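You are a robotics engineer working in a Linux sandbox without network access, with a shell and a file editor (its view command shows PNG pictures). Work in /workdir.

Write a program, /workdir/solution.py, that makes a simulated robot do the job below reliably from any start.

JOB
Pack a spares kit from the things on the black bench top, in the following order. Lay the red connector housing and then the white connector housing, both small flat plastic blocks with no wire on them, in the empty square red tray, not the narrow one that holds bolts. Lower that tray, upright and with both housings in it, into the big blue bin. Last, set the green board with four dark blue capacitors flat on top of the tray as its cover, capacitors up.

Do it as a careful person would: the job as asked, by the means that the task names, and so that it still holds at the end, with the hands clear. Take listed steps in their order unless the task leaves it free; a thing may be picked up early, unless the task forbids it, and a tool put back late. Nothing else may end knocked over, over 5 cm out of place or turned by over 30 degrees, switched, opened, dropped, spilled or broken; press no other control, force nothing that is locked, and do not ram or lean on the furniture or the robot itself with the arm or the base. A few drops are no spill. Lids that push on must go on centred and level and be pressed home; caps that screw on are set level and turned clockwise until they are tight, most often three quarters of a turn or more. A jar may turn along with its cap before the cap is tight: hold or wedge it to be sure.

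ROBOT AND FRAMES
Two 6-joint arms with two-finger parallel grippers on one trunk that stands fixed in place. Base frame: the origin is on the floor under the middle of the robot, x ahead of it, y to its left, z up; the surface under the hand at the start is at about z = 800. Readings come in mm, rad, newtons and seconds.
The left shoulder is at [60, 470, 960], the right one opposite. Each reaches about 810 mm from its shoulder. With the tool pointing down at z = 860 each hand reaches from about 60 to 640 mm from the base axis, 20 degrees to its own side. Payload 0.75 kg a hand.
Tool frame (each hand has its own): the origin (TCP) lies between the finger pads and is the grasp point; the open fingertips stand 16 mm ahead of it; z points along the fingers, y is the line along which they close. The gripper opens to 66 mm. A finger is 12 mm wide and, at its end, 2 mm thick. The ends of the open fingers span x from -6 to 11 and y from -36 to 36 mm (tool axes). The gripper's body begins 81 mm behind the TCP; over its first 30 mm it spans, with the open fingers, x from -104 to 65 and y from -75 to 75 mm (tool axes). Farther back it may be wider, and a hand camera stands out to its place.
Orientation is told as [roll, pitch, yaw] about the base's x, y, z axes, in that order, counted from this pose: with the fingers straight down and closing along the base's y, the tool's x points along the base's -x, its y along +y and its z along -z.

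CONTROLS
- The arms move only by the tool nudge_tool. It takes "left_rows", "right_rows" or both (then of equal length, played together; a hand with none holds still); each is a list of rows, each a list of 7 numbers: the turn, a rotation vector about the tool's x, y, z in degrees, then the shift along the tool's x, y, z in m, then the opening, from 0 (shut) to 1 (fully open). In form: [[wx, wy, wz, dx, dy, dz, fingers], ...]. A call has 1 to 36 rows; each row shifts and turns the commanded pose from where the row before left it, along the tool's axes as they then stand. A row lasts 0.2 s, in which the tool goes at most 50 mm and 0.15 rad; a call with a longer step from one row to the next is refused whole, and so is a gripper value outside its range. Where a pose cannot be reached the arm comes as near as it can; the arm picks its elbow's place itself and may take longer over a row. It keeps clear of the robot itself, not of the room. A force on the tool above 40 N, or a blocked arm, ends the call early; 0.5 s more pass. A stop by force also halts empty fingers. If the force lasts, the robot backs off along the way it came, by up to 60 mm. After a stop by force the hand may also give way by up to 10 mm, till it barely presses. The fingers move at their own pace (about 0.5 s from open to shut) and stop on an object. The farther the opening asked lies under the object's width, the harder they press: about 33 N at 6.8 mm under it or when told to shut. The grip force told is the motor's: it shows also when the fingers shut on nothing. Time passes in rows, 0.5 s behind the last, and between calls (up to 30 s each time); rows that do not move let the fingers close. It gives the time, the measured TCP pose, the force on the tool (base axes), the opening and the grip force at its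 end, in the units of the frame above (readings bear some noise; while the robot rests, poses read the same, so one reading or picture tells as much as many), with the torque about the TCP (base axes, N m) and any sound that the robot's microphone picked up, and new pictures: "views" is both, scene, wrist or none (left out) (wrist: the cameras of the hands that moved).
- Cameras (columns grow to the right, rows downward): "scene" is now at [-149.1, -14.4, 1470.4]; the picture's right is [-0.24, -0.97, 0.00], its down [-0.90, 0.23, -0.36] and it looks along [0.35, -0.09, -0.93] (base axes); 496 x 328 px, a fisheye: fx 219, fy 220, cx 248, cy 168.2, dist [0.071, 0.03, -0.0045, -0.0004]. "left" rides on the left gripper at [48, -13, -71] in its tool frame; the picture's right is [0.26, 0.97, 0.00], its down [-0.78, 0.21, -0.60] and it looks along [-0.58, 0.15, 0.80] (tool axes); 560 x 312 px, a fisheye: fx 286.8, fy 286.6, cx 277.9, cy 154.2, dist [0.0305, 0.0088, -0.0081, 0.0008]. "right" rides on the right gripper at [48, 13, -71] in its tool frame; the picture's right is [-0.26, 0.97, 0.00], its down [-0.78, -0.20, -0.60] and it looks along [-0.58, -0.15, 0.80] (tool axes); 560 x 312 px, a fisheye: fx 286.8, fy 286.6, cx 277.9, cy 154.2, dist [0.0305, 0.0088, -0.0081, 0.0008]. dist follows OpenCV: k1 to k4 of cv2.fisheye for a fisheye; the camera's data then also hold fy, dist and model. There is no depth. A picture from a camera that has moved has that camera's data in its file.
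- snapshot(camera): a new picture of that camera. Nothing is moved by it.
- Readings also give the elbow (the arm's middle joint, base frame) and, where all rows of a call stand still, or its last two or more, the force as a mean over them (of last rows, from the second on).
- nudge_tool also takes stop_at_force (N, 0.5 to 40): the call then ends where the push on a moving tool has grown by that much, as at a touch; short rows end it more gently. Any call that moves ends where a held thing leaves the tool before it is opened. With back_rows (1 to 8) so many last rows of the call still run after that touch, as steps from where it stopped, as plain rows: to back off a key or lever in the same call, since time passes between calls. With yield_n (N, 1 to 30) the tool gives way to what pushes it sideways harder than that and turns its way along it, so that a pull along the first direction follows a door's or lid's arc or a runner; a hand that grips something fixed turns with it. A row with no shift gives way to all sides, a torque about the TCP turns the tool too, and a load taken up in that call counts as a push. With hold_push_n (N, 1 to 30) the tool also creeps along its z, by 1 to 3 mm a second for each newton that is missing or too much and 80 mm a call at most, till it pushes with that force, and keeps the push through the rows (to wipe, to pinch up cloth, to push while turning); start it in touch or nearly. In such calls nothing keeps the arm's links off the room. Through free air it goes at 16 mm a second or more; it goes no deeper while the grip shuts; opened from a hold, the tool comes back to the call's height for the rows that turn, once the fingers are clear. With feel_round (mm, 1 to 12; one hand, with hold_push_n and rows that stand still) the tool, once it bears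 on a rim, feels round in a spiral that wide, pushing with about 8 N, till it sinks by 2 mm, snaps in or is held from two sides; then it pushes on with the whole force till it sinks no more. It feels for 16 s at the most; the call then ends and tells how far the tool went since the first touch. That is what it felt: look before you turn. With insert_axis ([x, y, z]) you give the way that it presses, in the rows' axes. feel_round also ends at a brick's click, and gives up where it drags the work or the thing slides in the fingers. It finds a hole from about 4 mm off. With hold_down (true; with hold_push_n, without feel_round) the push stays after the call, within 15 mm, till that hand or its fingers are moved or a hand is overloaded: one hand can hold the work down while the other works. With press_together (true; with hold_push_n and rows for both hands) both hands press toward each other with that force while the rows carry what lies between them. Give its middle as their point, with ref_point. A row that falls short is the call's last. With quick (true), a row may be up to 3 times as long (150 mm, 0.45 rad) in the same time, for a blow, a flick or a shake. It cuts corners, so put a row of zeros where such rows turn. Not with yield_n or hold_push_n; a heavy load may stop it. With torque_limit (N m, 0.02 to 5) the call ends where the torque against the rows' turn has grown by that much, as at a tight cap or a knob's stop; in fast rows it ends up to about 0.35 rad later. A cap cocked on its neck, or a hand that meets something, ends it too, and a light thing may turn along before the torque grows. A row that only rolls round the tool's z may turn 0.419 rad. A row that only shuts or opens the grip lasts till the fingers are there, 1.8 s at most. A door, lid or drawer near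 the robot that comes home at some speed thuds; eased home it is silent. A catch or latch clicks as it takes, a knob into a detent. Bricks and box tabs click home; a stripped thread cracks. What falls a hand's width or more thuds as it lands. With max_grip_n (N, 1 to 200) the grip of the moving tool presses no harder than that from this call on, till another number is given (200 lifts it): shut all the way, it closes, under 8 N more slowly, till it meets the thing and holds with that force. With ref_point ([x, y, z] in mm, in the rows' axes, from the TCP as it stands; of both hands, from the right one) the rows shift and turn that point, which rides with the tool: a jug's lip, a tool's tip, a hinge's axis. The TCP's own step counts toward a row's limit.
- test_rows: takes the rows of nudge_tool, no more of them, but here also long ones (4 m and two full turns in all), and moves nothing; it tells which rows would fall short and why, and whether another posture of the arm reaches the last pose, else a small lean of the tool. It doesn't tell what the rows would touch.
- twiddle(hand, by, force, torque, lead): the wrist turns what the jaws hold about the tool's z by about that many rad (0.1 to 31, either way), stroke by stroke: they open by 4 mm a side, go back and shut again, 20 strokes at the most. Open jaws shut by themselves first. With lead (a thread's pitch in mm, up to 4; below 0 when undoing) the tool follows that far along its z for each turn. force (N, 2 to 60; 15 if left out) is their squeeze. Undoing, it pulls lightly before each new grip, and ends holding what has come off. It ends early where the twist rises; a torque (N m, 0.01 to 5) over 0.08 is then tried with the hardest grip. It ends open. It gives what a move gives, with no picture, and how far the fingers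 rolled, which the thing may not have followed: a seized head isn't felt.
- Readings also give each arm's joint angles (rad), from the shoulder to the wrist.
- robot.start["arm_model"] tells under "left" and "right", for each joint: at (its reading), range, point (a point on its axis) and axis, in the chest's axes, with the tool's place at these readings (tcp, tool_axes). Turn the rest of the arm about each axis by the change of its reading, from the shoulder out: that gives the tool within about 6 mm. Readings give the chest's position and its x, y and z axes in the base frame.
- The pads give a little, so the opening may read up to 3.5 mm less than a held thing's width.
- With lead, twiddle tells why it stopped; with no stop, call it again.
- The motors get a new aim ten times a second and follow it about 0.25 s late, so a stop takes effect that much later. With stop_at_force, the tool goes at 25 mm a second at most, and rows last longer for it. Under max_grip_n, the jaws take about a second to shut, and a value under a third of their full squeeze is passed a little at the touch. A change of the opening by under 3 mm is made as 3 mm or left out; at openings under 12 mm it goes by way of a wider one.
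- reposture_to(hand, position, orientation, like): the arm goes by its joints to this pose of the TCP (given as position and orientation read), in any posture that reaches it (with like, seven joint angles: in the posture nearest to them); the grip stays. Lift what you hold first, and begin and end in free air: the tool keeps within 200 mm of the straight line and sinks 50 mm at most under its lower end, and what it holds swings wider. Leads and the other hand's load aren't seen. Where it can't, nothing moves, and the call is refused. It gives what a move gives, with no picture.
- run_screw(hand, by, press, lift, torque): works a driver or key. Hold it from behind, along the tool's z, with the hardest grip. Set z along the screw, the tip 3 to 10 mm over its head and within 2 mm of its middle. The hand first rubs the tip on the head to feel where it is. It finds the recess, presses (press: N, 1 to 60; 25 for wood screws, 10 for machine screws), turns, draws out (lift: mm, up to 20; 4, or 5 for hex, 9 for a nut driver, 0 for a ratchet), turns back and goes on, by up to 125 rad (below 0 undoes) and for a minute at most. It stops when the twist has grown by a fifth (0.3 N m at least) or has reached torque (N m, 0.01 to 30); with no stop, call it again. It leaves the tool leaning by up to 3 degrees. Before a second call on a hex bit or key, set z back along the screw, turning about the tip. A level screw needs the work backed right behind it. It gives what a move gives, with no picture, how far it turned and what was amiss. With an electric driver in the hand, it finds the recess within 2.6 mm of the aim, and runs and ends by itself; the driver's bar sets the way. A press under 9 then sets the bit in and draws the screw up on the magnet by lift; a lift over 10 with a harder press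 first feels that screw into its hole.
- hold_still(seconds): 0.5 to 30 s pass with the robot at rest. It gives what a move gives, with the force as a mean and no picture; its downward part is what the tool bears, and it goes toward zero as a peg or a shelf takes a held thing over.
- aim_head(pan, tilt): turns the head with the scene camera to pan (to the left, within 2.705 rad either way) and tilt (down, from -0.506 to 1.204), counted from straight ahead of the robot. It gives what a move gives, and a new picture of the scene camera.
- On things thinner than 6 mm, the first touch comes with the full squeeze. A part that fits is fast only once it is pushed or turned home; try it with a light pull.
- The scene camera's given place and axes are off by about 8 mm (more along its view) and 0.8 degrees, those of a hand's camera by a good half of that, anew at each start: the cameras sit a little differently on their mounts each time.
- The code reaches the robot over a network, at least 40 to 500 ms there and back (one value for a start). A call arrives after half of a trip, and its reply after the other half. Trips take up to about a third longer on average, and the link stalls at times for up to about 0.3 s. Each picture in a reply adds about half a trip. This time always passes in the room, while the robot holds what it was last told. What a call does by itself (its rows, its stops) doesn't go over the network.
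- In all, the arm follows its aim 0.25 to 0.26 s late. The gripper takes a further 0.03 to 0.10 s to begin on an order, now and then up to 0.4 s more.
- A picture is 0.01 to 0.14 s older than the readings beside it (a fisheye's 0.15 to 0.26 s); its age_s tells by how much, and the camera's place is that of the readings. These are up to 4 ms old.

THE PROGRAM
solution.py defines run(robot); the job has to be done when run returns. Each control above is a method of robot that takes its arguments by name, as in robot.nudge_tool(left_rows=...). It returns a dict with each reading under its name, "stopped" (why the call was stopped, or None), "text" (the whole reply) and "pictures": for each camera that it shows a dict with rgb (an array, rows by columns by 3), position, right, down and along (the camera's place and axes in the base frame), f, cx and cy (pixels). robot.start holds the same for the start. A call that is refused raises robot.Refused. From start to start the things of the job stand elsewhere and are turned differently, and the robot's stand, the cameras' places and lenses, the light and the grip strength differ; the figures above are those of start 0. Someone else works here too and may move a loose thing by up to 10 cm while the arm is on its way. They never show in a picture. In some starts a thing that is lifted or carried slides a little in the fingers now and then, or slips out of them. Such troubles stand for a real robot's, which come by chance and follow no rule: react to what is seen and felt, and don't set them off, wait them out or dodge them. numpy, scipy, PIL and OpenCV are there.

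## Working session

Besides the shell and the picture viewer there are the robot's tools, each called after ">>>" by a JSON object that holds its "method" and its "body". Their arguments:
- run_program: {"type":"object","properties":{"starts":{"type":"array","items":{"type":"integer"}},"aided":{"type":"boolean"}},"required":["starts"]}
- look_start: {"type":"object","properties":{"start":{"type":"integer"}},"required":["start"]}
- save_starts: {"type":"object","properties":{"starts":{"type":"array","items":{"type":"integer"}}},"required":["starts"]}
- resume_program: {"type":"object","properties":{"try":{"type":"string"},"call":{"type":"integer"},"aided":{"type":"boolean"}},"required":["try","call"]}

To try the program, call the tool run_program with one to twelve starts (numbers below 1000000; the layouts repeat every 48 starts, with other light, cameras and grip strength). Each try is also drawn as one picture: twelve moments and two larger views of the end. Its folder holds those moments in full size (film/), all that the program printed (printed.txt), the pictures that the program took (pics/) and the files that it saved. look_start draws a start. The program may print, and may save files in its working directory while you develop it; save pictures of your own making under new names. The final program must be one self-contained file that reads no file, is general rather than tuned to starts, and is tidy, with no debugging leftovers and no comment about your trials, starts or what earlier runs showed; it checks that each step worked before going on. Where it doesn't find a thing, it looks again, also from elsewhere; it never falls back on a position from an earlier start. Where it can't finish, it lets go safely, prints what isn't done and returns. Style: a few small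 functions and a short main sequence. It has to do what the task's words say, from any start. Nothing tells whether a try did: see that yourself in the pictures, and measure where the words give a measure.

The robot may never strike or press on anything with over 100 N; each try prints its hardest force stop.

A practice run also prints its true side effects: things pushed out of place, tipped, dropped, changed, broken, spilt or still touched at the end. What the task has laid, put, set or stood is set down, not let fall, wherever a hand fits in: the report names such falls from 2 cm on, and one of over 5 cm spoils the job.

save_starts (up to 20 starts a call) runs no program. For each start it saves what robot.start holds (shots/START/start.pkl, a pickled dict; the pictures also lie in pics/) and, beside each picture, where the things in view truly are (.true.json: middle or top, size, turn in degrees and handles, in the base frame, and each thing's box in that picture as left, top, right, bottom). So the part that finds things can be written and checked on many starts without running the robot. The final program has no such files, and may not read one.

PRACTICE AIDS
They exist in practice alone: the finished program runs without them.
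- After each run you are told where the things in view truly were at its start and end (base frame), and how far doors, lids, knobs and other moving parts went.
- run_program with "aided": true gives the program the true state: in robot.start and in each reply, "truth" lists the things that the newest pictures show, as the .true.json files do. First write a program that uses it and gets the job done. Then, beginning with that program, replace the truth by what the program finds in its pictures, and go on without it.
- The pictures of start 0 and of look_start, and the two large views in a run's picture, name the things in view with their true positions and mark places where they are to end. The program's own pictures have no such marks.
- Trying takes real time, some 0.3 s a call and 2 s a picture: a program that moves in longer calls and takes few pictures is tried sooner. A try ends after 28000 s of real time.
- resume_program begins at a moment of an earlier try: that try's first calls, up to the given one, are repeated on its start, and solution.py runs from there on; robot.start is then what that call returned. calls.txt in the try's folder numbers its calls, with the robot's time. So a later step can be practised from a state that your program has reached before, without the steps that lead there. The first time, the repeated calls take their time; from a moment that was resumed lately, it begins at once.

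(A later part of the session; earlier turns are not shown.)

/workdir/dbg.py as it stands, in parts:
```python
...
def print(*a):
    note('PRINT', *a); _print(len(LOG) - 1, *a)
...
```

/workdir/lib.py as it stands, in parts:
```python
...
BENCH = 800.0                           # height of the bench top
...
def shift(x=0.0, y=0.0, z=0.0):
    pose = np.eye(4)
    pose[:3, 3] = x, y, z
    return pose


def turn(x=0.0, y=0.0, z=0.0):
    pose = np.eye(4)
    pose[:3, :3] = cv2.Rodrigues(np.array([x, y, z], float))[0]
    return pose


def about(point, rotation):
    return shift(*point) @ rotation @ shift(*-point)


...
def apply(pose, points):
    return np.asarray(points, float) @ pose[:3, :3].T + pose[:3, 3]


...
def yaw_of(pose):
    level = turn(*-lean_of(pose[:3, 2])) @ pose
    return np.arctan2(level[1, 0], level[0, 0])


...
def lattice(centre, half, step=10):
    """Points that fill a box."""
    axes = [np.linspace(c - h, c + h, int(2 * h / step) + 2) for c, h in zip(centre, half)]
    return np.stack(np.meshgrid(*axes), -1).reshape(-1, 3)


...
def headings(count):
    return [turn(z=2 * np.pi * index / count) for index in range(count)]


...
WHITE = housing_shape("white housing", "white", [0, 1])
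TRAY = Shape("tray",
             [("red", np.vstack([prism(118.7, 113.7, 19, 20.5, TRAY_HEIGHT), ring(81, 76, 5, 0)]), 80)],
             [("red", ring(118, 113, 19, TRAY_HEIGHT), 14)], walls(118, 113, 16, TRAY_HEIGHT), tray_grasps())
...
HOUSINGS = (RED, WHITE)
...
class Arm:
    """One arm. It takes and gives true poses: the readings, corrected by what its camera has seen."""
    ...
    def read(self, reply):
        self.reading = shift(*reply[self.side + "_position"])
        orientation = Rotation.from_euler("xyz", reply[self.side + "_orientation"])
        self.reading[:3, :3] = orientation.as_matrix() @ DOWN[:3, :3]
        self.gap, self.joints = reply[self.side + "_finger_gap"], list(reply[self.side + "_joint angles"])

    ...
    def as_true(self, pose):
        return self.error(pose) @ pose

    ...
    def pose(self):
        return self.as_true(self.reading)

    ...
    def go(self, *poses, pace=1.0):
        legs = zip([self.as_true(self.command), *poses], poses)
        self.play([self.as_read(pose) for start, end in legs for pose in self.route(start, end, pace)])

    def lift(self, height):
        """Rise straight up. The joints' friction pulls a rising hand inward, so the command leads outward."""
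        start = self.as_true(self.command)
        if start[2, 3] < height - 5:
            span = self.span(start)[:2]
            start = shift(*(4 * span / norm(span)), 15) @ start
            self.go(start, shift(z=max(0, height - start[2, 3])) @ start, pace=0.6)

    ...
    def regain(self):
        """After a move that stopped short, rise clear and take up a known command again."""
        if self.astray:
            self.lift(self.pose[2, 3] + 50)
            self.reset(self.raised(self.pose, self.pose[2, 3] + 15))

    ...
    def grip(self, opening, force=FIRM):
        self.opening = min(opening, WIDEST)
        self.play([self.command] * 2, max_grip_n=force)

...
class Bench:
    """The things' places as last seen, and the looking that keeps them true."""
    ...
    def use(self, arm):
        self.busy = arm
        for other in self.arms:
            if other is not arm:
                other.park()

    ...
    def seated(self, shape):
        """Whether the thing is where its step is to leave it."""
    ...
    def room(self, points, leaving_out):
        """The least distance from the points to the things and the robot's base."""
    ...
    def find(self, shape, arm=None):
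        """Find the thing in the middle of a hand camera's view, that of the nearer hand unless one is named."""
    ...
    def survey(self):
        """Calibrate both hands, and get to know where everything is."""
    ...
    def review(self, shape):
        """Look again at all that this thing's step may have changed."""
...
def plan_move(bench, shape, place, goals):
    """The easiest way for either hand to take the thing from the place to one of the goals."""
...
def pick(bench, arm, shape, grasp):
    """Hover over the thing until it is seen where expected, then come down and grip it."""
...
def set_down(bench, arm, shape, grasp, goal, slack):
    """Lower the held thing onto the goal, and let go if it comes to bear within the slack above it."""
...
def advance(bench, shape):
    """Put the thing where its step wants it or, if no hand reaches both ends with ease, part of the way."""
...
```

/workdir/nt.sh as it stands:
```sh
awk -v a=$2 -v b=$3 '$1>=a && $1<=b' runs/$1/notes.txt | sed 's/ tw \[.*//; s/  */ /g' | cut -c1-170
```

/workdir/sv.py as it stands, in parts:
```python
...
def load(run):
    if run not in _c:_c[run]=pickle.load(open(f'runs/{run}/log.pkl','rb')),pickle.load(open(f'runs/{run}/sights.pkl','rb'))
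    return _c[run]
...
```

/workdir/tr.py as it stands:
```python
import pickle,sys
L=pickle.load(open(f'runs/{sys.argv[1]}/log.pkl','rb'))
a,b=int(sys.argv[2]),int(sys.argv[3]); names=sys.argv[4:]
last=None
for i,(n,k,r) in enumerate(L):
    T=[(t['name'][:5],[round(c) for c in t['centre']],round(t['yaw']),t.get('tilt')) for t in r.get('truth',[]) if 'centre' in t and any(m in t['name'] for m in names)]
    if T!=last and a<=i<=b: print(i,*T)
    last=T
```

>>> {"method": "run_program", "body": {"starts": [22,48,49,50,51,52,53,54], "aided": true}}

```text
start 22: the program ran to its end; ended at 569 s after 321 calls; force stops 0; side effects: cap board was dropped, not set down; capacitor board was let fall 9 cm into its place; picture: runs/023_start22/film.png
truly, at the start (base frame, mm): connector housing middle [333.0, 128.0, 804.0], turned 142.0 degrees; red connector tray top [429.0, 86.0, 803.0], turned -92.0 degrees; connector housing middle [332.0, -2.0, 804.0], turned 134.0 degrees; red connector tray middle [429.0, 86.0, 811.0], turned -92.0 degrees; blue rework bin middle [347.0, -348.0, 840.0], turned 135.0 degrees; capacitor board middle [394.0, 282.0, 825.0], turned -164.0 degrees; brass nut middle [540.0, 280.0, 807.0], turned -80.0 degrees; hex bolt middle [545.0, 295.0, 808.0], turned -109.0 degrees; hex bolt middle [560.0, 275.0, 808.0], turned -74.0 degrees; red bolt tray middle [569.0, 288.0, 811.0], turned -91.0 degrees; brass nut middle [569.0, 303.0, 807.0], turned 172.0 degrees; hex bolt middle [580.0, 296.0, 808.0], turned 155.0 degrees; hex bolt middle [595.0, 285.0, 808.0], turned 149.0 degrees; driver bit middle [694.0, -114.0, 818.0], slid to 0.0 (shut 0.0, open 3.0)
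truly, at the end (base frame, mm): connector housing middle [285.0, -371.0, 812.0], turned -137.0 degrees; red connector tray top [296.0, -355.0, 807.0], turned 41.0 degrees; connector housing middle [321.0, -342.0, 815.0], turned -115.0 degrees; red connector tray middle [296.0, -355.0, 815.0], turned 41.0 degrees; blue rework bin middle [349.0, -351.0, 840.0], turned 136.0 degrees; capacitor board middle [356.0, -415.0, 853.0], turned 49.0 degrees; first spare panel lamp wire connector middle [260.0, -638.0, 1009.0], turned -117.0 degrees; first spare panel lamp twisted wires middle [257.0, -672.0, 1002.0]; first spare panel arc force wire connector middle [277.0, -685.0, 1054.0], turned -136.0 degrees; first spare panel arc force twisted wires middle [265.0, -700.0, 1018.0]; first spare panel current twisted wires middle [231.0, -716.0, 1015.0]; bare chassis fan rotor middle [434.0, -676.0, 923.0], turned to -0.0 degrees (shut 0.0, open 360.0); front panel middle [230.0, -712.0, 905.0], turned -90.0 degrees; first spare panel meter twisted wires middle [290.0, -760.0, 1044.0]; brass nut middle [569.0, 303.0, 807.0], turned 172.0 degrees; red bolt tray middle [569.0, 288.0, 811.0], turned -91.0 degrees
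truly, parts that move: driver bit slides from 0 (shut) to 3 (open) mm: 0 at the start, 0 to 0 on the way, 0 at the end; bare chassis fan rotor turns from 0 (shut) to 360 (open) degrees: -0 at the start, -0 to -0 on the way, -0 at the end; bare chassis breaker toggle turns from -25 (shut) to 25 (open) degrees: -25 at the start, -25 to -25 on the way, -25 at the end; right pallet stop turns from 0 (shut) to 175 (open) degrees: -0 at the start, -0 to -0 on the way, -0 at the end; driver direction switch turns from 0 (shut) to 90 (open) degrees: 0 at the start, 0 to 0 on the way, 0 at the end; coupler sleeve slides from 0 (shut) to 4 (open) mm: -0 at the start, -0 to -0 on the way, -0 at the end; left pallet stop turns from 0 (shut) to 175 (open) degrees: -0 at the start, -0 to -0 on the way, -0 at the end; current knob turns from -135 (shut) to 135 (open) degrees: 0 at the start, 0 to 0 on the way, 0 at the end
151 Trying again: the board is not where it was.
265 Trying again: the right arm stopped short: stopped in row 6 (right hand): the held thing left the tool; the commanded pose is now the measured one.
287 Trying again: the right arm stopped short: stopped in row 1 (right hand): the held thing left the tool; the commanded pose is now the measured one.
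320 Giving up: the board is not to be found.
321 Not done: the board is not in its place.

start 48: the program ran to its end; ended at 342 s after 221 calls; force stops 0; side effects: none; picture: runs/023_start48/film.png
truly, at the start (base frame, mm): connector housing middle [283.0, 168.0, 804.0], turned 25.0 degrees; red connector tray top [508.0, -72.0, 803.0], turned 175.0 degrees; connector housing middle [302.0, 3.0, 804.0], turned 146.0 degrees; red connector tray middle [508.0, -72.0, 811.0], turned 175.0 degrees; blue rework bin middle [403.0, -374.0, 840.0], turned -88.0 degrees; capacitor board middle [432.0, 202.0, 825.0], turned 176.0 degrees
truly, at the end (base frame, mm): connector housing middle [452.0, -422.0, 808.0], turned -80.0 degrees; red connector tray top [436.0, -350.0, 807.0], turned -7.0 degrees; connector housing middle [327.0, -351.0, 808.0], turned 83.0 degrees; red connector tray middle [436.0, -350.0, 815.0], turned -7.0 degrees; blue rework bin middle [403.0, -374.0, 840.0], turned -88.0 degrees; capacitor board middle [432.0, 202.0, 825.0], turned 176.0 degrees; first spare panel lamp twisted wires middle [307.0, -672.0, 1002.0]; first spare panel arc force twisted wires middle [315.0, -700.0, 1018.0]; first spare panel current twisted wires middle [281.0, -716.0, 1015.0]; first spare panel current wire connector middle [277.0, -753.0, 1022.0], turned -109.0 degrees; front panel middle [280.0, -712.0, 905.0], turned -90.0 degrees; first spare panel meter twisted wires middle [340.0, -760.0, 1044.0]; bare chassis fan rotor middle [484.0, -676.0, 923.0], turned to -0.0 degrees (shut 0.0, open 360.0); bare chassis breaker toggle middle [485.0, -651.0, 838.0], turned to -25.0 degrees (shut -25.0, open 25.0); brass nut middle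 [590.0, 280.0, 807.0], turned -80.0 degrees; hex bolt middle [595.0, 295.0, 808.0], turned -109.0 degrees
truly, parts that move: bare chassis fan rotor turns from 0 (shut) to 360 (open) degrees: -0 at the start, -0 to -0 on the way, -0 at the end; bare chassis breaker toggle turns from -25 (shut) to 25 (open) degrees: -25 at the start, -25 to -25 on the way, -25 at the end; driver bit slides from 0 (shut) to 3 (open) mm: 0 at the start, 0 to 0 on the way, 0 at the end; current knob turns from -135 (shut) to 135 (open) degrees: 0 at the start, 0 to 0 on the way, 0 at the end; right pallet stop turns from 0 (shut) to 175 (open) degrees: -0 at the start, -0 to -0 on the way, -0 at the end; driver direction switch turns from 0 (shut) to 90 (open) degrees: 0 at the start, 0 to 0 on the way, 0 at the end; coupler sleeve slides from 0 (shut) to 4 (open) mm: -0 at the start, -0 to -0 on the way, -0 at the end; red air valve turns from 0 (shut) to 90 (open) degrees: -0 at the start, -0 to -0 on the way, -0 at the end
135 Trying again: the right arm stopped short: stopped in row 4 (right hand): the held thing left the tool; the commanded pose is now the measured one.
155 Trying again: no hand can move the red housing.
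160 Trying again: no hand can move the red housing.
165 Trying again: no hand can move the red housing.
170 Trying again: no hand can move the red housing.
175 Trying again: no hand can move the red housing.
180 Trying again: no hand can move the red housing.
185 Trying again: no hand can move the red housing.
190 Trying again: no hand can move the red housing.
195 Trying again: no hand can move the red housing.
200 Trying again: no hand can move the red housing.
205 Trying again: no hand can move the red housing.
210 Trying again: no hand can move the red housing.
215 Trying again: no hand can move the red housing.
220 Trying again: no hand can move the red housing.
221 Not done: the red housing is not in its place.
221 Not done: the white housing is not in its place.
221 Not done: the board is not in its place.

start 49: the program ran to its end; ended at 332 s after 209 calls; force stops 0; side effects: none; picture: runs/023_start49/film.png
truly, at the start (base frame, mm): connector housing middle [280.0, -57.0, 804.0], turned 178.0 degrees; red connector tray top [472.0, 87.0, 803.0], turned -74.0 degrees; connector housing middle [275.0, 52.0, 804.0], turned 146.0 degrees; red connector tray middle [472.0, 87.0, 811.0], turned -74.0 degrees; blue rework bin middle [369.0, -328.0, 840.0], turned 83.0 degrees; capacitor board middle [317.0, 246.0, 825.0], turned 22.0 degrees; driver bit middle [694.0, -114.0, 818.0], slid to 0.0 (shut 0.0, open 3.0); brass nut middle [540.0, 280.0, 807.0], turned -80.0 degrees; current knob middle [787.0, -196.0, 960.0], turned to 0.0 degrees (shut -135.0, open 135.0)
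truly, at the end (base frame, mm): red connector tray top [335.0, -324.0, 807.0], turned -97.0 degrees; red connector tray middle [335.0, -324.0, 815.0], turned -97.0 degrees; blue rework bin middle [369.0, -328.0, 840.0], turned 83.0 degrees; capacitor board middle [335.0, -325.0, 851.0], turned 84.0 degrees; first spare panel lamp wire connector middle [260.0, -638.0, 1009.0], turned -117.0 degrees; first spare panel lamp twisted wires middle [257.0, -672.0, 1002.0]; first spare panel arc force wire connector middle [277.0, -685.0, 1054.0], turned -136.0 degrees; first spare panel arc force twisted wires middle [265.0, -700.0, 1018.0]; first spare panel current twisted wires middle [231.0, -716.0, 1015.0]; bare chassis fan rotor middle [434.0, -676.0, 923.0], turned to -0.0 degrees (shut 0.0, open 360.0); front panel middle [230.0, -712.0, 905.0], turned -90.0 degrees; first spare panel meter twisted wires middle [290.0, -760.0, 1044.0]; brass nut middle [540.0, 280.0, 807.0], turned -80.0 degrees; hex bolt middle [545.0, 295.0, 808.0], turned -109.0 degrees; brass nut middle [569.0, 303.0, 807.0], turned 172.0 degrees; hex bolt middle [560.0, 275.0, 808.0], turned -74.0 degrees
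truly, parts that move: driver bit slides from 0 (shut) to 3 (open) mm: 0 at the start, 0 to 0 on the way, 0 at the end; current knob turns from -135 (shut) to 135 (open) degrees: 0 at the start, 0 to 0 on the way, 0 at the end; bare chassis fan rotor turns from 0 (shut) to 360 (open) degrees: -0 at the start, -0 to -0 on the way, -0 at the end; bare chassis breaker toggle turns from -25 (shut) to 25 (open) degrees: -25 at the start, -25 to -25 on the way, -25 at the end; left pallet stop turns from 0 (shut) to 175 (open) degrees: -0 at the start, -0 to -0 on the way, -0 at the end; fan rotor turns from 0 (shut) to 360 (open) degrees: -0 at the start, -0 to -0 on the way, -0 at the end; breaker toggle turns from -25 (shut) to 25 (open) degrees: -25 at the start, -25 to -25 on the way, -25 at the end; right pallet stop turns from 0 (shut) to 175 (open) degrees: -0 at the start, -0 to -0 on the way, -0 at the end

start 50: the program ran to its end; ended at 320 s after 178 calls; force stops 0; side effects: none; picture: runs/023_start50/film.png
truly, at the start (base frame, mm): connector housing middle [274.0, 75.0, 804.0], turned 91.0 degrees; red connector tray top [452.0, 71.0, 803.0], turned 14.0 degrees; connector housing middle [217.0, 61.0, 804.0], turned -62.0 degrees; red connector tray middle [452.0, 71.0, 811.0], turned 14.0 degrees; blue rework bin middle [410.0, -335.0, 840.0], turned 79.0 degrees; capacitor board middle [380.0, 341.0, 825.0], turned 100.0 degrees; brass nut middle [540.0, 280.0, 807.0], turned -80.0 degrees; hex bolt middle [545.0, 295.0, 808.0], turned -109.0 degrees; hex bolt middle [560.0, 275.0, 808.0], turned -74.0 degrees; red bolt tray middle [569.0, 288.0, 811.0], turned -91.0 degrees; brass nut middle [569.0, 303.0, 807.0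], turned 172.0 degrees; hex bolt middle [580.0, 296.0, 808.0], turned 155.0 degrees; sleeved lead connector middle [612.0, 139.0, 803.0], turned 162.0 degrees; hex bolt middle [595.0, 285.0, 808.0], turned 149.0 degrees; red lead middle [689.0, 146.0, 817.0]; driver bit middle [694.0, -114.0, 818.0], slid to 0.0 (shut 0.0, open 3.0)
truly, at the end (base frame, mm): connector housing middle [372.0, -341.0, 812.0], turned -101.0 degrees; red connector tray top [373.0, -326.0, 807.0], turned 169.0 degrees; red connector tray middle [373.0, -326.0, 815.0], turned 169.0 degrees; blue rework bin middle [410.0, -335.0, 840.0], turned 79.0 degrees; capacitor board middle [375.0, -330.0, 851.0], turned 169.0 degrees; first spare panel lamp wire connector middle [260.0, -638.0, 1009.0], turned -117.0 degrees; first spare panel lamp twisted wires middle [257.0, -672.0, 1002.0]; first spare panel arc force wire connector middle [277.0, -685.0, 1054.0], turned -136.0 degrees; first spare panel arc force twisted wires middle [265.0, -700.0, 1018.0]; first spare panel current twisted wires middle [231.0, -716.0, 1015.0]; bare chassis fan rotor middle [434.0, -676.0, 923.0], turned to -0.0 degrees (shut 0.0, open 360.0); front panel middle [230.0, -712.0, 905.0], turned -90.0 degrees; first spare panel meter twisted wires middle [290.0, -760.0, 1044.0]; bare chassis breaker toggle middle [435.0, -651.0, 838.0], turned to -25.0 degrees (shut -25.0, open 25.0); brass nut middle [540.0, 280.0, 807.0], turned -80.0 degrees; hex bolt middle [545.0, 295.0, 808.0], turned -109.0 degrees
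truly, parts that move: driver bit slides from 0 (shut) to 3 (open) mm: 0 at the start, 0 to 0 on the way, 0 at the end; bare chassis fan rotor turns from 0 (shut) to 360 (open) degrees: -0 at the start, -0 to -0 on the way, -0 at the end; bare chassis breaker toggle turns from -25 (shut) to 25 (open) degrees: -25 at the start, -25 to -25 on the way, -25 at the end; left pallet stop turns from 0 (shut) to 175 (open) degrees: -0 at the start, -0 to -0 on the way, -0 at the end; right pallet stop turns from 0 (shut) to 175 (open) degrees: -0 at the start, -0 to -0 on the way, -0 at the end; driver direction switch turns from 0 (shut) to 90 (open) degrees: 0 at the start, 0 to 0 on the way, 0 at the end; coupler sleeve slides from 0 (shut) to 4 (open) mm: -0 at the start, -0 to -0 on the way, -0 at the end
131 Trying again: the left arm stopped short: stopped in row 1 (left hand): the held thing left the tool; the commanded pose is now the measured one.

start 51: the program ran to its end; ended at 283 s after 176 calls; force stops 0; side effects: none; picture: runs/023_start51/film.png
truly, at the start (base frame, mm): connector housing middle [425.0, 178.0, 804.0], turned -22.0 degrees; red connector tray top [461.0, 23.0, 803.0], turned -47.0 degrees; connector housing middle [346.0, 88.0, 804.0], turned -23.0 degrees; red connector tray middle [461.0, 23.0, 811.0], turned -47.0 degrees; blue rework bin middle [445.0, -321.0, 840.0], turned 118.0 degrees; capacitor board middle [314.0, 318.0, 825.0], turned 9.0 degrees; brass nut middle [540.0, 280.0, 807.0], turned -80.0 degrees; hex bolt middle [545.0, 295.0, 808.0], turned -109.0 degrees; hex bolt middle [560.0, 275.0, 808.0], turned -74.0 degrees; red bolt tray middle [569.0, 288.0, 811.0], turned -91.0 degrees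; brass nut middle [569.0, 303.0, 807.0], turned 172.0 degrees; hex bolt middle [580.0, 296.0, 808.0], turned 155.0 degrees; sleeved lead connector middle [612.0, 139.0, 803.0], turned 162.0 degrees; hex bolt middle [595.0, 285.0, 808.0], turned 149.0 degrees; red lead middle [689.0, 146.0, 817.0]
truly, at the end (base frame, mm): red connector tray middle [482.0, -301.0, 815.0], turned -61.0 degrees; blue rework bin middle [445.0, -321.0, 840.0], turned 118.0 degrees; capacitor board middle [480.0, -301.0, 851.0], turned 120.0 degrees; first spare panel lamp wire connector middle [260.0, -638.0, 1009.0], turned -117.0 degrees; first spare panel lamp twisted wires middle [257.0, -672.0, 1002.0]; first spare panel arc force wire connector middle [277.0, -685.0, 1054.0], turned -136.0 degrees; first spare panel arc force twisted wires middle [265.0, -700.0, 1018.0]; first spare panel current twisted wires middle [231.0, -716.0, 1015.0]; bare chassis fan rotor middle [434.0, -676.0, 923.0], turned to -0.0 degrees (shut 0.0, open 360.0); front panel middle [230.0, -712.0, 905.0], turned -90.0 degrees; first spare panel meter twisted wires middle [290.0, -760.0, 1044.0]; brass nut middle [540.0, 280.0, 807.0], turned -80.0 degrees; hex bolt middle [545.0, 295.0, 808.0], turned -109.0 degrees; brass nut middle [569.0, 303.0, 807.0], turned 172.0 degrees; hex bolt middle [560.0, 275.0, 808.0], turned -74.0 degrees; red bolt tray middle [569.0, 288.0, 811.0], turned -91.0 degrees
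truly, parts that move: bare chassis fan rotor turns from 0 (shut) to 360 (open) degrees: -0 at the start, -0 to -0 on the way, -0 at the end; bare chassis breaker toggle turns from -25 (shut) to 25 (open) degrees: -25 at the start, -25 to -25 on the way, -25 at the end; driver bit slides from 0 (shut) to 3 (open) mm: 0 at the start, 0 to 0 on the way, 0 at the end; current knob turns from -135 (shut) to 135 (open) degrees: 0 at the start, 0 to 0 on the way, 0 at the end; left pallet stop turns from 0 (shut) to 175 (open) degrees: -0 at the start, -0 to -0 on the way, -0 at the end; right pallet stop turns from 0 (shut) to 175 (open) degrees: -0 at the start, -0 to -0 on the way, -0 at the end; driver direction switch turns from 0 (shut) to 90 (open) degrees: 0 at the start, 0 to 0 on the way, 0 at the end; coupler sleeve slides from 0 (shut) to 4 (open) mm: -0 at the start, -0 to -0 on the way, -0 at the end

start 52: the program ran to its end; ended at 312 s after 185 calls; force stops 0; side effects: none; picture: runs/023_start52/film.png
truly, at the start (base frame, mm): connector housing middle [305.0, 60.0, 804.0], turned -30.0 degrees; red connector tray top [411.0, -32.0, 803.0], turned -57.0 degrees; connector housing middle [313.0, 109.0, 804.0], turned -58.0 degrees; red connector tray middle [411.0, -32.0, 811.0], turned -57.0 degrees; blue rework bin middle [339.0, -272.0, 840.0], turned 91.0 degrees; capacitor board middle [437.0, 153.0, 825.0], turned -13.0 degrees; brass nut middle [540.0, 280.0, 807.0], turned -80.0 degrees; hex bolt middle [545.0, 295.0, 808.0], turned -109.0 degrees; hex bolt middle [560.0, 275.0, 808.0], turned -74.0 degrees; red bolt tray middle [569.0, 288.0, 811.0], turned -91.0 degrees; brass nut middle [569.0, 303.0, 807.0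], turned 172.0 degrees; hex bolt middle [580.0, 296.0, 808.0], turned 155.0 degrees; hex bolt middle [595.0, 285.0, 808.0], turned 149.0 degrees
truly, at the end (base frame, mm): red connector tray top [301.0, -273.0, 807.0], turned 90.0 degrees; red connector tray middle [301.0, -273.0, 815.0], turned 90.0 degrees; blue rework bin middle [339.0, -272.0, 840.0], turned 91.0 degrees; capacitor board middle [301.0, -276.0, 851.0], turned -90.0 degrees; first spare panel lamp wire connector middle [260.0, -638.0, 1009.0], turned -117.0 degrees; first spare panel lamp twisted wires middle [257.0, -672.0, 1002.0]; first spare panel arc force wire connector middle [277.0, -685.0, 1054.0], turned -136.0 degrees; first spare panel arc force twisted wires middle [265.0, -700.0, 1018.0]; first spare panel current twisted wires middle [231.0, -716.0, 1015.0]; bare chassis fan rotor middle [434.0, -676.0, 923.0], turned to -0.0 degrees (shut 0.0, open 360.0); front panel middle [230.0, -712.0, 905.0], turned -90.0 degrees; first spare panel meter twisted wires middle [290.0, -760.0, 1044.0]; hex bolt middle [545.0, 295.0, 808.0], turned -109.0 degrees; red bolt tray middle [569.0, 288.0, 811.0], turned -91.0 degrees; bare chassis middle [428.0, -810.0, 910.0], turned -90.0 degrees; spare black air screwdriver middle [634.0, 426.0, 821.0], turned 0.0 degrees
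truly, parts that move: bare chassis fan rotor turns from 0 (shut) to 360 (open) degrees: -0 at the start, -0 to -0 on the way, -0 at the end; bare chassis breaker toggle turns from -25 (shut) to 25 (open) degrees: -25 at the start, -25 to -25 on the way, -25 at the end; driver bit slides from 0 (shut) to 3 (open) mm: 0 at the start, 0 to 0 on the way, 0 at the end; right pallet stop turns from 0 (shut) to 175 (open) degrees: -0 at the start, -0 to -0 on the way, -0 at the end; left pallet stop turns from 0 (shut) to 175 (open) degrees: -0 at the start, -0 to -0 on the way, -0 at the end

start 53: the program ran to its end; ended at 344 s after 185 calls; force stops 0; side effects: none; picture: runs/023_start53/film.png
truly, at the start (base frame, mm): connector housing middle [318.0, -59.0, 804.0], turned 125.0 degrees; red connector tray top [443.0, 22.0, 803.0], turned -97.0 degrees; connector housing middle [323.0, 46.0, 804.0], turned -64.0 degrees; red connector tray middle [443.0, 22.0, 811.0], turned -97.0 degrees; blue rework bin middle [477.0, -246.0, 840.0], turned -173.0 degrees; capacitor board middle [460.0, 362.0, 825.0], turned 146.0 degrees
truly, at the end (base frame, mm): connector housing middle [475.0, -288.0, 812.0], turned 54.0 degrees; red connector tray top [486.0, -276.0, 807.0], turned -171.0 degrees; connector housing middle [496.0, -262.0, 812.0], turned -99.0 degrees; red connector tray middle [486.0, -276.0, 815.0], turned -171.0 degrees; blue rework bin middle [477.0, -246.0, 840.0], turned -173.0 degrees; capacitor board middle [486.0, -274.0, 851.0], turned 11.0 degrees; first spare panel current twisted wires middle [281.0, -716.0, 1015.0]; first spare panel current wire connector middle [277.0, -753.0, 1022.0], turned -109.0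 degrees; front panel middle [280.0, -712.0, 905.0], turned -90.0 degrees; first spare panel meter twisted wires middle [340.0, -760.0, 1044.0]; bare chassis fan rotor middle [484.0, -676.0, 923.0], turned to -0.0 degrees (shut 0.0, open 360.0); brass nut middle [590.0, 280.0, 807.0], turned -80.0 degrees; hex bolt middle [595.0, 295.0, 808.0], turned -109.0 degrees; bare chassis middle [478.0, -810.0, 910.0], turned -90.0 degrees
truly, parts that move: bare chassis fan rotor turns from 0 (shut) to 360 (open) degrees: -0 at the start, -0 to -0 on the way, -0 at the end; bare chassis breaker toggle turns from -25 (shut) to 25 (open) degrees: -25 at the start, -25 to -25 on the way, -25 at the end; right pallet stop turns from 0 (shut) to 175 (open) degrees: -0 at the start, -0 to -0 on the way, -0 at the end; driver bit slides from 0 (shut) to 3 (open) mm: 0 at the start, 0 to 0 on the way, 0 at the end; current knob turns from -135 (shut) to 135 (open) degrees: 0 at the start, 0 to 0 on the way, 0 at the end; driver direction switch turns from 0 (shut) to 90 (open) degrees: 0 at the start, 0 to 0 on the way, 0 at the end; left pallet stop turns from 0 (shut) to 175 (open) degrees: -0 at the start, -0 to -0 on the way, -0 at the end; coupler sleeve slides from 0 (shut) to 4 (open) mm: -0 at the start, -0 to -0 on the way, -0 at the end

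start 54: the program ran to its end; ended at 307 s after 208 calls; force stops 0; side effects: none; picture: runs/023_start54/film.png
truly, at the start (base frame, mm): connector housing middle [399.0, 54.0, 804.0], turned -99.0 degrees; red connector tray top [481.0, -62.0, 803.0], turned 39.0 degrees; connector housing middle [320.0, -121.0, 804.0], turned -87.0 degrees; red connector tray middle [481.0, -62.0, 811.0], turned 39.0 degrees; blue rework bin middle [381.0, -361.0, 840.0], turned -147.0 degrees; capacitor board middle [460.0, 340.0, 825.0], turned 63.0 degrees; first spare panel lamp wire connector middle [310.0, -638.0, 1009.0], turned -117.0 degrees
truly, at the end (base frame, mm): red connector tray top [357.0, -331.0, 807.0], turned 123.0 degrees; red connector tray middle [357.0, -331.0, 815.0], turned 123.0 degrees; blue rework bin middle [381.0, -361.0, 840.0], turned -147.0 degrees; capacitor board middle [355.0, -330.0, 851.0], turned 123.0 degrees; first spare panel arc force wire connector middle [327.0, -685.0, 1054.0], turned -136.0 degrees; first spare panel arc force twisted wires middle [315.0, -700.0, 1018.0]; first spare panel current twisted wires middle [281.0, -716.0, 1015.0]; first spare panel current wire connector middle [277.0, -753.0, 1022.0], turned -109.0 degrees; front panel middle [280.0, -712.0, 905.0], turned -90.0 degrees; first spare panel meter twisted wires middle [340.0, -760.0, 1044.0]; bare chassis fan rotor middle [484.0, -676.0, 923.0], turned to -0.0 degrees (shut 0.0, open 360.0); bare chassis breaker toggle middle [485.0, -651.0, 838.0], turned to -25.0 degrees (shut -25.0, open 25.0); brass nut middle [590.0, 280.0, 807.0], turned -80.0 degrees; hex bolt middle [595.0, 295.0, 808.0], turned -109.0 degrees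; bare chassis middle [478.0, -810.0, 910.0], turned -90.0 degrees; brass nut middle [619.0, 303.0, 807.0], turned 172.0 degrees
truly, parts that move: bare chassis fan rotor turns from 0 (shut) to 360 (open) degrees: -0 at the start, -0 to -0 on the way, -0 at the end; bare chassis breaker toggle turns from -25 (shut) to 25 (open) degrees: -25 at the start, -25 to -25 on the way, -25 at the end; driver bit slides from 0 (shut) to 3 (open) mm: 0 at the start, 0 to 0 on the way, 0 at the end; current knob turns from -135 (shut) to 135 (open) degrees: 0 at the start, 0 to 0 on the way, 0 at the end; right pallet stop turns from 0 (shut) to 175 (open) degrees: -0 at the start, -0 to -0 on the way, -0 at the end; driver direction switch turns from 0 (shut) to 90 (open) degrees: 0 at the start, 0 to 0 on the way, 0 at the end
134 Trying again: the left arm stopped short: stopped in row 1 (left hand): the held thing left the tool; the commanded pose is now the measured one.
```

```bash
cd /workdir && cat > an16.py <<'E'
import glob,pickle,sys
from lib import *
np.set_printoptions(suppress=True,precision=0)
NM={'tray':'red connector tray','board':'capacitor board'}
for d in sorted(sum([glob.glob('runs/'+p+'*') for p in sys.argv[1:]],[])):
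    N=open(d+'/notes.txt').read().split('\n'); cur=None; L=None
    for l in N:
        if 'PICK' in l: cur=l
        if ' grip 0 ' in l: g=int(l.split()[0])
        if 'PRINT' in l and ('left the tool' in l or 'slipped' in l):
            L=L or pickle.load(open(d+'/log.pkl','rb')); e=int(l.split()[0])-1; s=cur.split()[2]; nm=cur.split()[3]
            o=[]
            for i in range(g,e+1):
                r=L[i][2]; T=[t for t in r.get('truth',[]) if t['name']==NM.get(nm) and 'centre' in t]
                o.append('%.1fs z%d g%.1f'%(r['t']-L[g][2]['t'],r[s+'_position'][2],r[s+'_finger_gap'])+(' dz%d t%d'%(T[0]['centre'][2]-r[s+'_position'][2],T[0]['tilt']) if T else ''))
            print(d[5:],nm,s[0],'lean',cur.split('lean')[1].split()[0],g,l.split('stopped in')[-1][:7],'/',len(L[e][1][s+'_rows']),'|',' | '.join(o))
E
python3 an16.py 014 016 017 022 023; sh nt.sh 023_start22 255 300 | cut -c1-140
```

```text
014_start13 board r lean 0 169  row 7  / 7 | 0.0s z839 g59.8 dz-14 t0 | 2.6s z935 g0.0 dz-110 t0
014_start17 board l lean 10 127  row 19 / 32 | 0.0s z839 g62.1 dz-14 t0 | 1.4s z884 g62.1 dz-14 t2 | 6.4s z900 g0.0 dz-75 t0
014_start17 board r lean 10 214  row 7  / 7 | 0.0s z839 g59.4 dz-14 t0 | 2.6s z923 g0.0 dz-98 t0
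014_start9 board r lean 10 230  row 7  / 7 | 0.0s z842 g59.7 dz-17 t0 | 2.8s z926 g0.0 dz-101 t0
016_start11 tray r lean 24 132  row 1  / 12 | 0.0s z822 g2.2 dz-11 t1 | 2.9s z916 g4.2 dz-16 t25 | 4.3s z920 g0.0
016_start11 board l lean 0 270  row 7  / 8 | 0.0s z840 g59.5 dz-15 t0 | 1.7s z888 g59.5 dz-16 t3 | 4.5s z899 g0.0 dz-74 t0
016_start11 board l lean 0 300  row 3  / 3 | 0.0s z841 g58.5 dz-15 t0 | 2.4s z889 g0.0 dz-64 t0
016_start22 board r lean 0 201  row 4  / 4 | 0.0s z868 g61.0 dz-17 t0 | 2.1s z955 g60.0 dz-17 t2 | 4.3s z964 g0.0 dz-113 t0
017_start29 tray r lean 21 96  row 10 / 21 | 0.0s z821 g2.4 dz-9 t1 | 2.0s z925 g2.4 dz-11 t2 | 5.0s z935 g0.0 dz-124 t180
022_start22 tray r lean 24 92  row 23 / 27 | 0.0s z827 g2.3 dz-16 t0 | 2.6s z913 g2.3 dz-27 t4 | 8.4s z935 g0.0 dz-120 t0
022_start65 tray r lean 24 96  row 7  / 7 | 0.0s z824 g2.4 dz-13 t1 | 3.4s z911 g0.0 dz-100 t0
022_start78 tray r lean 21 99  row 7  / 7 | 0.0s z823 g2.2 dz-12 t0 | 3.1s z911 g0.0 dz-100 t0
023_start22 board r lean 0 263  row 6  / 6 | 0.0s z868 g59.8 dz-17 t0 | 2.7s z960 g0.0 dz-109 t0
023_start22 board r lean 0 283  row 1  / 1 | 0.0s z868 g59.3 dz-17 t0 | 2.1s z956 g59.3 dz-18 t2 | 3.6s z962 g59.8 dz-70 t40 | 4.7s z963 g0.0 dz-110 t98
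023_start48 tray r lean 21 130  row 4  / 4 | 0.0s z822 g2.4 dz-11 t0 | 2.3s z909 g2.4 dz-18 t3 | 9.6s z929 g2.3 dz-30 t11 | 10.3s z930 g2.3 dz-31 t11 | 12.3s z932 g0.0 dz-117 t0
023_start50 board l lean 0 126  row 1  / 2 | 0.0s z838 g58.2 dz-12 t0 | 1.6s z890 g58.2 dz-13 t2 | 4.7s z897 g58.0 dz-16 t3 | 5.9s z870 g58.8 dz-45 t0 | 7.1s z871 g0.0 dz-46 t0
023_start54 board l lean 0 131  row 1  / 12 | 0.0s z838 g59.9 dz-12 t0 | 1.3s z883 g60.2 dz-18 t3 | 2.6s z888 g0.0 dz-63 t0
257 sight r board r0 first 0.91/0.53 best 0.91/0.53 at [ 316.1 -361.1 824.9] yaw 49.7 tilt 0.6 moved 0.3 err [0.1 0.9] -1.3
262 lower r from [-1. 1.6 44.7] to [-0.6 -0.2 0. ] lead [ 0.9 -0.1 -1.7] calls 5 stretch 279
263 grip 0 gap 59.8 force 33.3
264 carry underside [117] lead [0. 0. 0.] gap 0.0
265 grip 66.0 gap 65.8 force 0.0
265 PRINT Trying again: the right arm stopped short: stopped in row 6 (right hand): the held thing left the tool; the commanded pose is now 
269 sight r bin r130 first 1.00/0.56 best 1.00/0.56 at [ 343.2 -339. 800. ] yaw 136.0 tilt 0.0 moved 1.2 err [-3.8 9. ] 1.0
271 sight r board r130 first 0.38/0.96 best 0.91/0.90 at [ 304.3 -349. 826. ] yaw 51.1 tilt 0.0 moved 16.8 err [-2.7 7. ] 1.1
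272 overhang [ -4.6 -17.1]
274 sight r board r130 first 0.94/0.97 best 0.94/0.97 at [ 304.1 -348.2 826. ] yaw 51.3 tilt 0.0 moved 0.8 err [-2.9 7.8] 1.3
274 PICK right board grasp [3] lean 0 open 66.0 t 475.0
277 sight r board r0 first 0.96/0.56 best 0.96/0.56 at [ 302.7 -351.9 824.9] yaw 48.7 tilt 0.4 moved 4.0 err [-4.3 4.1] -1.3
282 lower r from [ 2.6 2. 44.2] to [ 0.3 -0. -0.3] lead [-0.1 -0.2 -0.9] calls 5 stretch 272
283 grip 0 gap 59.3 force 33.8
285 carry underside [112, 119] lead [ 5.4 -1.3 5.2] gap 59.8
287 grip 66.0 gap 66.0 force 0.0
287 PRINT Trying again: the right arm stopped short: stopped in row 1 (right hand): the held thing left the tool; the commanded pose is now 
291 sight r bin r130 first 1.00/0.57 best 1.00/0.57 at [ 345.5 -342.4 800. ] yaw 137.0 tilt 0.0 moved 4.1 err [-3.5 8.6] 1.0
293 sight r board r130 first 0.28/0.92 best 0.28/0.44 NONE
297 sight r board r130 first 0.12/0.90 best 0.32/0.53 NONE
299 sight r board r130 first 0.06/0.92 best 0.31/0.43 NONE
```

```bash
cd /workdir && cat > an17.py <<'E'
import glob,pickle,sys
NM={'tray':'red connector tray','board':'capacitor board'}
what=sys.argv[1]
for d in sorted(sum([glob.glob('runs/'+p+'*') for p in sys.argv[2:]],[])):
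    try: N=open(d+'/notes.txt').read().split('\n')
    except OSError: continue
    cur='';L=None;g=None
    for l in N:
        if 'PICK' in l: cur=l
        if what not in cur: continue
        if ' grip 0 ' in l: g=int(l.split()[0])
        elif ' grip ' in l and g:
            L=L or pickle.load(open(d+'/log.pkl','rb')); e=int(l.split()[0])-1; s=cur.split()[2]
            o=[]
            for i in range(g,e+1):
                r=L[i][2]; T=[t for t in r.get('truth',[]) if t['name']==NM[what] and 'centre' in t]
                if T: o.append((round(T[0]['centre'][2]-r[s+'_position'][2]),T[0]['tilt']))
            out=L[e][2]['stopped']; b=o[0][0]; o=o[:-1] if out else o
            if min(x[0] for x in o)-b<int(sys.argv[0] and -6) or max(x[1] for x in o)>5 or out:
                print(d[5:].replace('start',''),s[0],'%.0fN'%L[g][2][s+'_gripper_force'],'l'+cur.split('lean')[1].split()[0],' '.join('%d/%d'%(x[0]-b,x[1]) for x in o[1:]),'OUT' if out else '')
            else: print('.',end='')
            g=None
E
python3 an17.py tray 00 010 014 016 017 022 023; echo; python3 an17.py board 016 017 022 023
```

```text
008_1 r 32N l24 -2/3 -4/3 -4/3 -4/3 -5/3 -7/1 -7/1 -7/1 -6/1 
..010_10 r 33N l21  OUT
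010_10 r 32N l21 -9/2 -8/0 -8/0 -8/1 -10/1 -10/2 -9/1 -9/0 
..........010_9 r 25N l21  OUT
..014_11 r 19N l21 -1/3 -4/4 -4/4 -7/4 -7/3 -8/3 -8/3 -6/0 -6/0 
.014_14 r 18N l24 -3/3 -6/2 -5/2 -4/0 -9/0 -9/0 -9/0 -8/1 
..........016_11 r 14N l24  OUT
....016_21 r 14N l24 -1/2 -4/2 -4/2 -4/2 -4/2 -5/2 -5/2 -4/2 -4/2 -7/1 -7/1 -7/1 -6/0 -6/0 -6/0 -5/0 
.016_22 r 12N l24 -3/3 -6/4 -6/3 -7/3 -8/3 -14/2 -16/4 -16/3 -11/3 -5/8 
016_23 r 14N l21 -1/2 -21/7 -21/7 -22/7 -19/5 -17/4 -15/0 -10/2 
017_22 r 12N l24 -3/3 4/6 4/6 1/5 0/4 1/4 0/4 1/3 0/3 
....017_29 r 14N l21 -2/2 OUT
..022_22 r 12N l24 -10/4 OUT
..022_29 r 14N l21 -2/2 0/2 0/2 -1/1 -8/1 -8/1 -8/1 -7/1 -7/2 -7/1 
..022_65 r 10N l24  OUT
.022_78 r 14N l21  OUT
.023_22 r 13N l24 -3/3 -8/2 -8/2 -10/1 -11/2 -11/2 -9/1 -4/6 -9/0 
023_48 r 12N l21 -7/3 -19/11 -19/11 OUT
..023_50 r 11N l24 -2/3 3/2 3/2 3/2 -6/2 -8/1 -8/1 -8/1 -5/2 -7/0 
...023_54 r 14N l21 -3/3 -9/2 -9/2 -9/1 -9/0 -10/0 -9/0 -8/1 -8/1 

.016_10 r 32N l0 -4/7 -4/3 -4/3 -4/2 -5/2 -5/2 -4/2 -4/1 -5/0 
016_11 l 33N l0 0/3 OUT
016_11 l 33N l0  OUT
.016_11 r 32N l0 -3/4 0/4 -1/4 -1/2 -7/2 -7/2 -7/1 -6/1 -7/0 
.......016_21 r 32N l0 -3/4 -6/3 -6/3 -6/3 -6/3 -7/2 -6/2 -6/2 -7/1 
..016_22 r 32N l0 0/2 OUT
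..................................023_22 r 33N l0  OUT
023_22 r 34N l0 -1/2 -54/40 OUT
..023_50 l 33N l0 -1/2 -4/3 -33/0 OUT
.......023_54 l 33N l0 -5/3 OUT
..
```

```bash
cd /workdir && sh nt.sh 023_start22 186 256 | grep -v " grip \|mismatch" | cut -c1-140; python3 tr.py 023_start22 190 256 "connector tray" "capacitor board" | awk 'NR%2==0' | cut -c1-90
```

```text
187 sight r tray r130 first 1.00/0.95 best 1.00/0.95 at [ 315.8 -365.9 804. ] yaw -131.4 tilt 0.0 moved 0.5 err [-2.2 8.1] 0.6
188 sight r red h r130 first 0.97/1.00 best 0.97/1.00 at [ 306. -375.7 806.6] yaw 48.9 tilt 0.0 moved 0.5 err [-1. 8.3] -0.1
189 sight r white r130 first 1.00/1.00 best 1.00/1.00 at [ 325.6 -353.6 807. ] yaw 48.9 tilt 0.0 moved 0.3 err [-1.4 8.4] -0.1
191 sight l board r130 first 0.95/0.85 best 0.95/0.85 at [315.6 18.8 800. ] yaw 90.0 tilt 0.0 moved 0.6 err [-2.4 -8.2] 1.0
191 PICK right board grasp [9] lean 0 open 66.0 t 351.9
195 sight r board r0 first 0.95/0.52 best 0.95/0.52 at [319.3 20.8 800.3] yaw 89.2 tilt 0.3 moved 4.2 err [ 1.3 -6.2] 0.2
200 lower r from [-4. -4.2 36.6] to [ 1.6 1.6 -0.1] lead [3.1 0.8 3.6] calls 5 stretch 541
203 carry underside [90, 119] lead [ 0.6 -1.1 5.1] gap 58.2
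205 carry underside [120] lead [7. 0.8 4.1] gap 58.2
209 lower r from [-1.3 -0.9 29.1] to [0.4 0.3 1.2] lead [ 0.7 1. -1. ] calls 3 stretch 279
213 sight r bin r130 first 1.00/0.55 best 1.00/0.55 at [ 342.6 -339.4 800. ] yaw 136.1 tilt 0.0 moved 0.7 err [-4.4 8.6] 1.1
215 sight r board r130 first 0.91/0.92 best 0.91/0.92 at [ 311.3 -356.8 826. ] yaw 50.3 tilt 0.0 moved 10.8 err [-2.7 7.2] 0.3
216 overhang [ 0. -8.1]
218 sight r board r130 first 0.96/0.98 best 0.96/0.98 at [ 311.2 -356.2 826. ] yaw 50.4 tilt 0.0 moved 0.6 err [-2.8 7.8] 0.4
218 PICK right board grasp [9] lean 0 open 66.0 t 395.8
221 sight r board r0 first 0.96/0.56 best 0.96/0.56 at [ 313.5 -363.7 824.8] yaw 48.0 tilt 0.7 moved 7.8 err [-0.5 0.3] -2.0
225 sight r board r0 first 0.94/0.53 best 0.94/0.53 at [ 313.8 -363.6 824.5] yaw 47.9 tilt 0.7 moved 0.4 err [-0.2 0.4] -2.1
230 lower r from [-1.6 0.2 43.2] to [ 0.7 -0.2 0.2] lead [ 0.7 -0. -1.6] calls 5 stretch 277
233 carry underside [112, 119] lead [-0.5 0.9 5.2] gap 58.2
235 carry underside [120] lead [6.4 0.5 4.2] gap 58.0
241 lower r from [-1. 0.7 29.7] to [ 1.4 -0.6 2.9] lead [0.9 0.2 3.3] calls 5 stretch 281
245 sight r bin r130 first 1.00/0.55 best 1.00/0.55 at [ 342.5 -339.9 800. ] yaw 136.1 tilt 0.0 moved 0.5 err [-4.5 8.1] 1.1
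247 sight r board r130 first 0.95/0.94 best 0.95/0.94 at [ 313.8 -353.8 826. ] yaw 52.0 tilt 0.0 moved 9.4 err [-2.2 8.2] 1.0
248 overhang [-7.6 -8.1]
250 sight r board r130 first 0.95/0.98 best 0.95/0.98 at [ 314. -354.2 826. ] yaw 52.1 tilt 0.0 moved 0.4 err [-2. 7.8] 1.1
250 PICK right board grasp [9] lean 0 open 66.0 t 439.9
253 sight r board r0 first 0.98/0.56 best 0.98/0.56 at [ 315.9 -361.4 824.9] yaw 49.8 tilt 0.6 moved 7.5 err [-0.1 0.6] -1.2
202 ('red c', [318, -374, 815], 48, 0) ('capac', [321, 29, 914], 87, 3)
205 ('red c', [318, -374, 815], 48, 0) ('capac', [310, -369, 947], 49, 3)
207 ('red c', [318, -374, 815], 48, 0) ('capac', [315, -366, 872], 50, 3)
209 ('red c', [318, -374, 815], 48, 1) ('capac', [315, -364, 854], 50, 3)
231 ('red c', [318, -373, 815], 49, 0) ('capac', [314, -363, 851], 50, 0)
233 ('red c', [318, -373, 815], 49, 0) ('capac', [251, -299, 945], 49, 2)
235 ('red c', [318, -373, 815], 49, 0) ('capac', [312, -365, 945], 49, 3)
237 ('red c', [318, -373, 815], 49, 0) ('capac', [316, -362, 871], 51, 4)
239 ('red c', [318, -373, 815], 49, 0) ('capac', [319, -361, 854], 51, 3)
241 ('red c', [319, -373, 815], 49, 0) ('capac', [318, -362, 854], 51, 3)
```

```bash
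cd /workdir && cat > ex6.py <<'E'

import os, json
FORCES = %s
def things(robot):
    r = robot.aim_head(pan=0.0, tilt=0.9)
    return {n: [(t['centre'], t['tilt']) for t in r['truth'] if t['name'] == n and 'centre' in t] for n in ('red connector tray', 'connector housing')}
def run(robot):
    rng = np.random.default_rng(int.from_bytes(os.urandom(4), 'big')); out = []
    bench = Bench(robot, [Arm(robot, "left"), Arm(robot, "right")])
    play = Arm.play; seq = []
    def logged(s, *a, **k):
        r = play(s, *a, **k)
        T = [t for t in r.get('truth', []) if t['name'] == 'red connector tray' and 'centre' in t]
        if T: seq.append((round(T[0]['centre'][2] - s.reading[2, 3]), T[0]['tilt'], s.gap))
        return r
    Arm.play = logged
    try:
        bench.survey(); home = bench.places[TRAY]; home = shift(min(home[0, 3], 440), np.clip(home[1, 3], -20, 60), BENCH) @ turn(z=yaw_of(home))
        if bench.room(apply(home, lattice((0, 0, 11), (60, 60, 11))), [TRAY, *HOUSINGS]) < 10: home = shift(*bench.places[TRAY][:3, 3]) @ turn(z=yaw_of(home))
        for _ in range(24):
            if len(out) >= 15: break
            try:
                for arm in bench.arms: arm.regain()
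                todo = [h for h in HOUSINGS if not bench.seated(h)]
                if todo:
                    try: advance(bench, todo[0])
                    finally: bench.review(WHITE)
                    continue
                plan = plan_move(bench, TRAY, bench.find(TRAY), [home @ h for h in headings(8)])
                if not plan.arm: break
                force = float(rng.choice(FORCES)); arm = plan.arm; grasp = plan.grasp._replace(force=force)
                pick(bench, arm, TRAY, grasp); del seq[:-1]; rec = dict(force=force, out=None)
                try:
                    h = BENCH + 124 + grasp.pose[2, 3]; arm.lift(h); p = arm.as_true(arm.command)
                    arm.go(shift(-90, 0.1 * arm.shoulder[1]) @ about(p[:3, 3], turn(z=0.3)) @ p, pace=0.3)
                    set_down(bench, arm, TRAY, grasp, plan.goal, 14)
                except Failed as e:
                    rec['out'] = str(e)[26:]; rec['tcp'] = arm.reading[:3, 3].tolist(); rec['seq'] = list(seq); arm.grip(26); arm.regain()
                rec.setdefault('seq', list(seq)); bench.use(None); rec.update(things(robot)); out.append(rec)
                if any(t > 30 for _, t in rec['red connector tray']): break
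                bench.review(WHITE)
            except (Failed, robot.Refused) as e:
                pass
    except Lost: pass
    finally: json.dump(out, open('out.json', 'w'))
E
python3 - <<'E'
open('/workdir/solution.py','w').write(open('/workdir/lib.py').read()+open('/workdir/ex6.py').read().replace('FORCES = %s','FORCES = [5,12,200]'))
E
python3 -c "import solution"; cat > an18.py <<'E'
import glob,json,sys,numpy as np,collections
C=collections.defaultdict(collections.Counter)
for d in sorted(sum([glob.glob('runs/'+p+'*') for p in sys.argv[1:]],[])):
    try: O=json.load(open(d+'/out.json'))
    except Exception: print(d,'none'); continue
    for k,r in enumerate(O):
        t=r['red connector tray']; H=r['connector housing']; c=C[r['force']]; c['n']+=1
        dist=[round(float(np.hypot(h[0][0]-t[0][0][0],h[0][1]-t[0][0][1]))) for h in H] if t else []
        tilt=max([s[1] for s in r['seq']] or [0]); dz=min([s[0]-r['seq'][0][0] for s in r['seq']] or [0])
        kind='flip' if t and t[0][1]>30 else 'spill' if len(dist)<2 or max(dist)>55 else 'fall' if r['out'] else 'slide' if tilt>6 or dz<-13 else None
        if kind: c[kind]+=1; print(d[5:].replace('start',''),k,r['force'],kind,r['out'] and r['out'][:18],dist,' '.join('%d/%d'%(s[0]-r['seq'][0][0],s[1]) for s in r['seq'][1:6]))
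for f in sorted(C): print(f,dict(C[f]))
E
```

```text
(no output)
```

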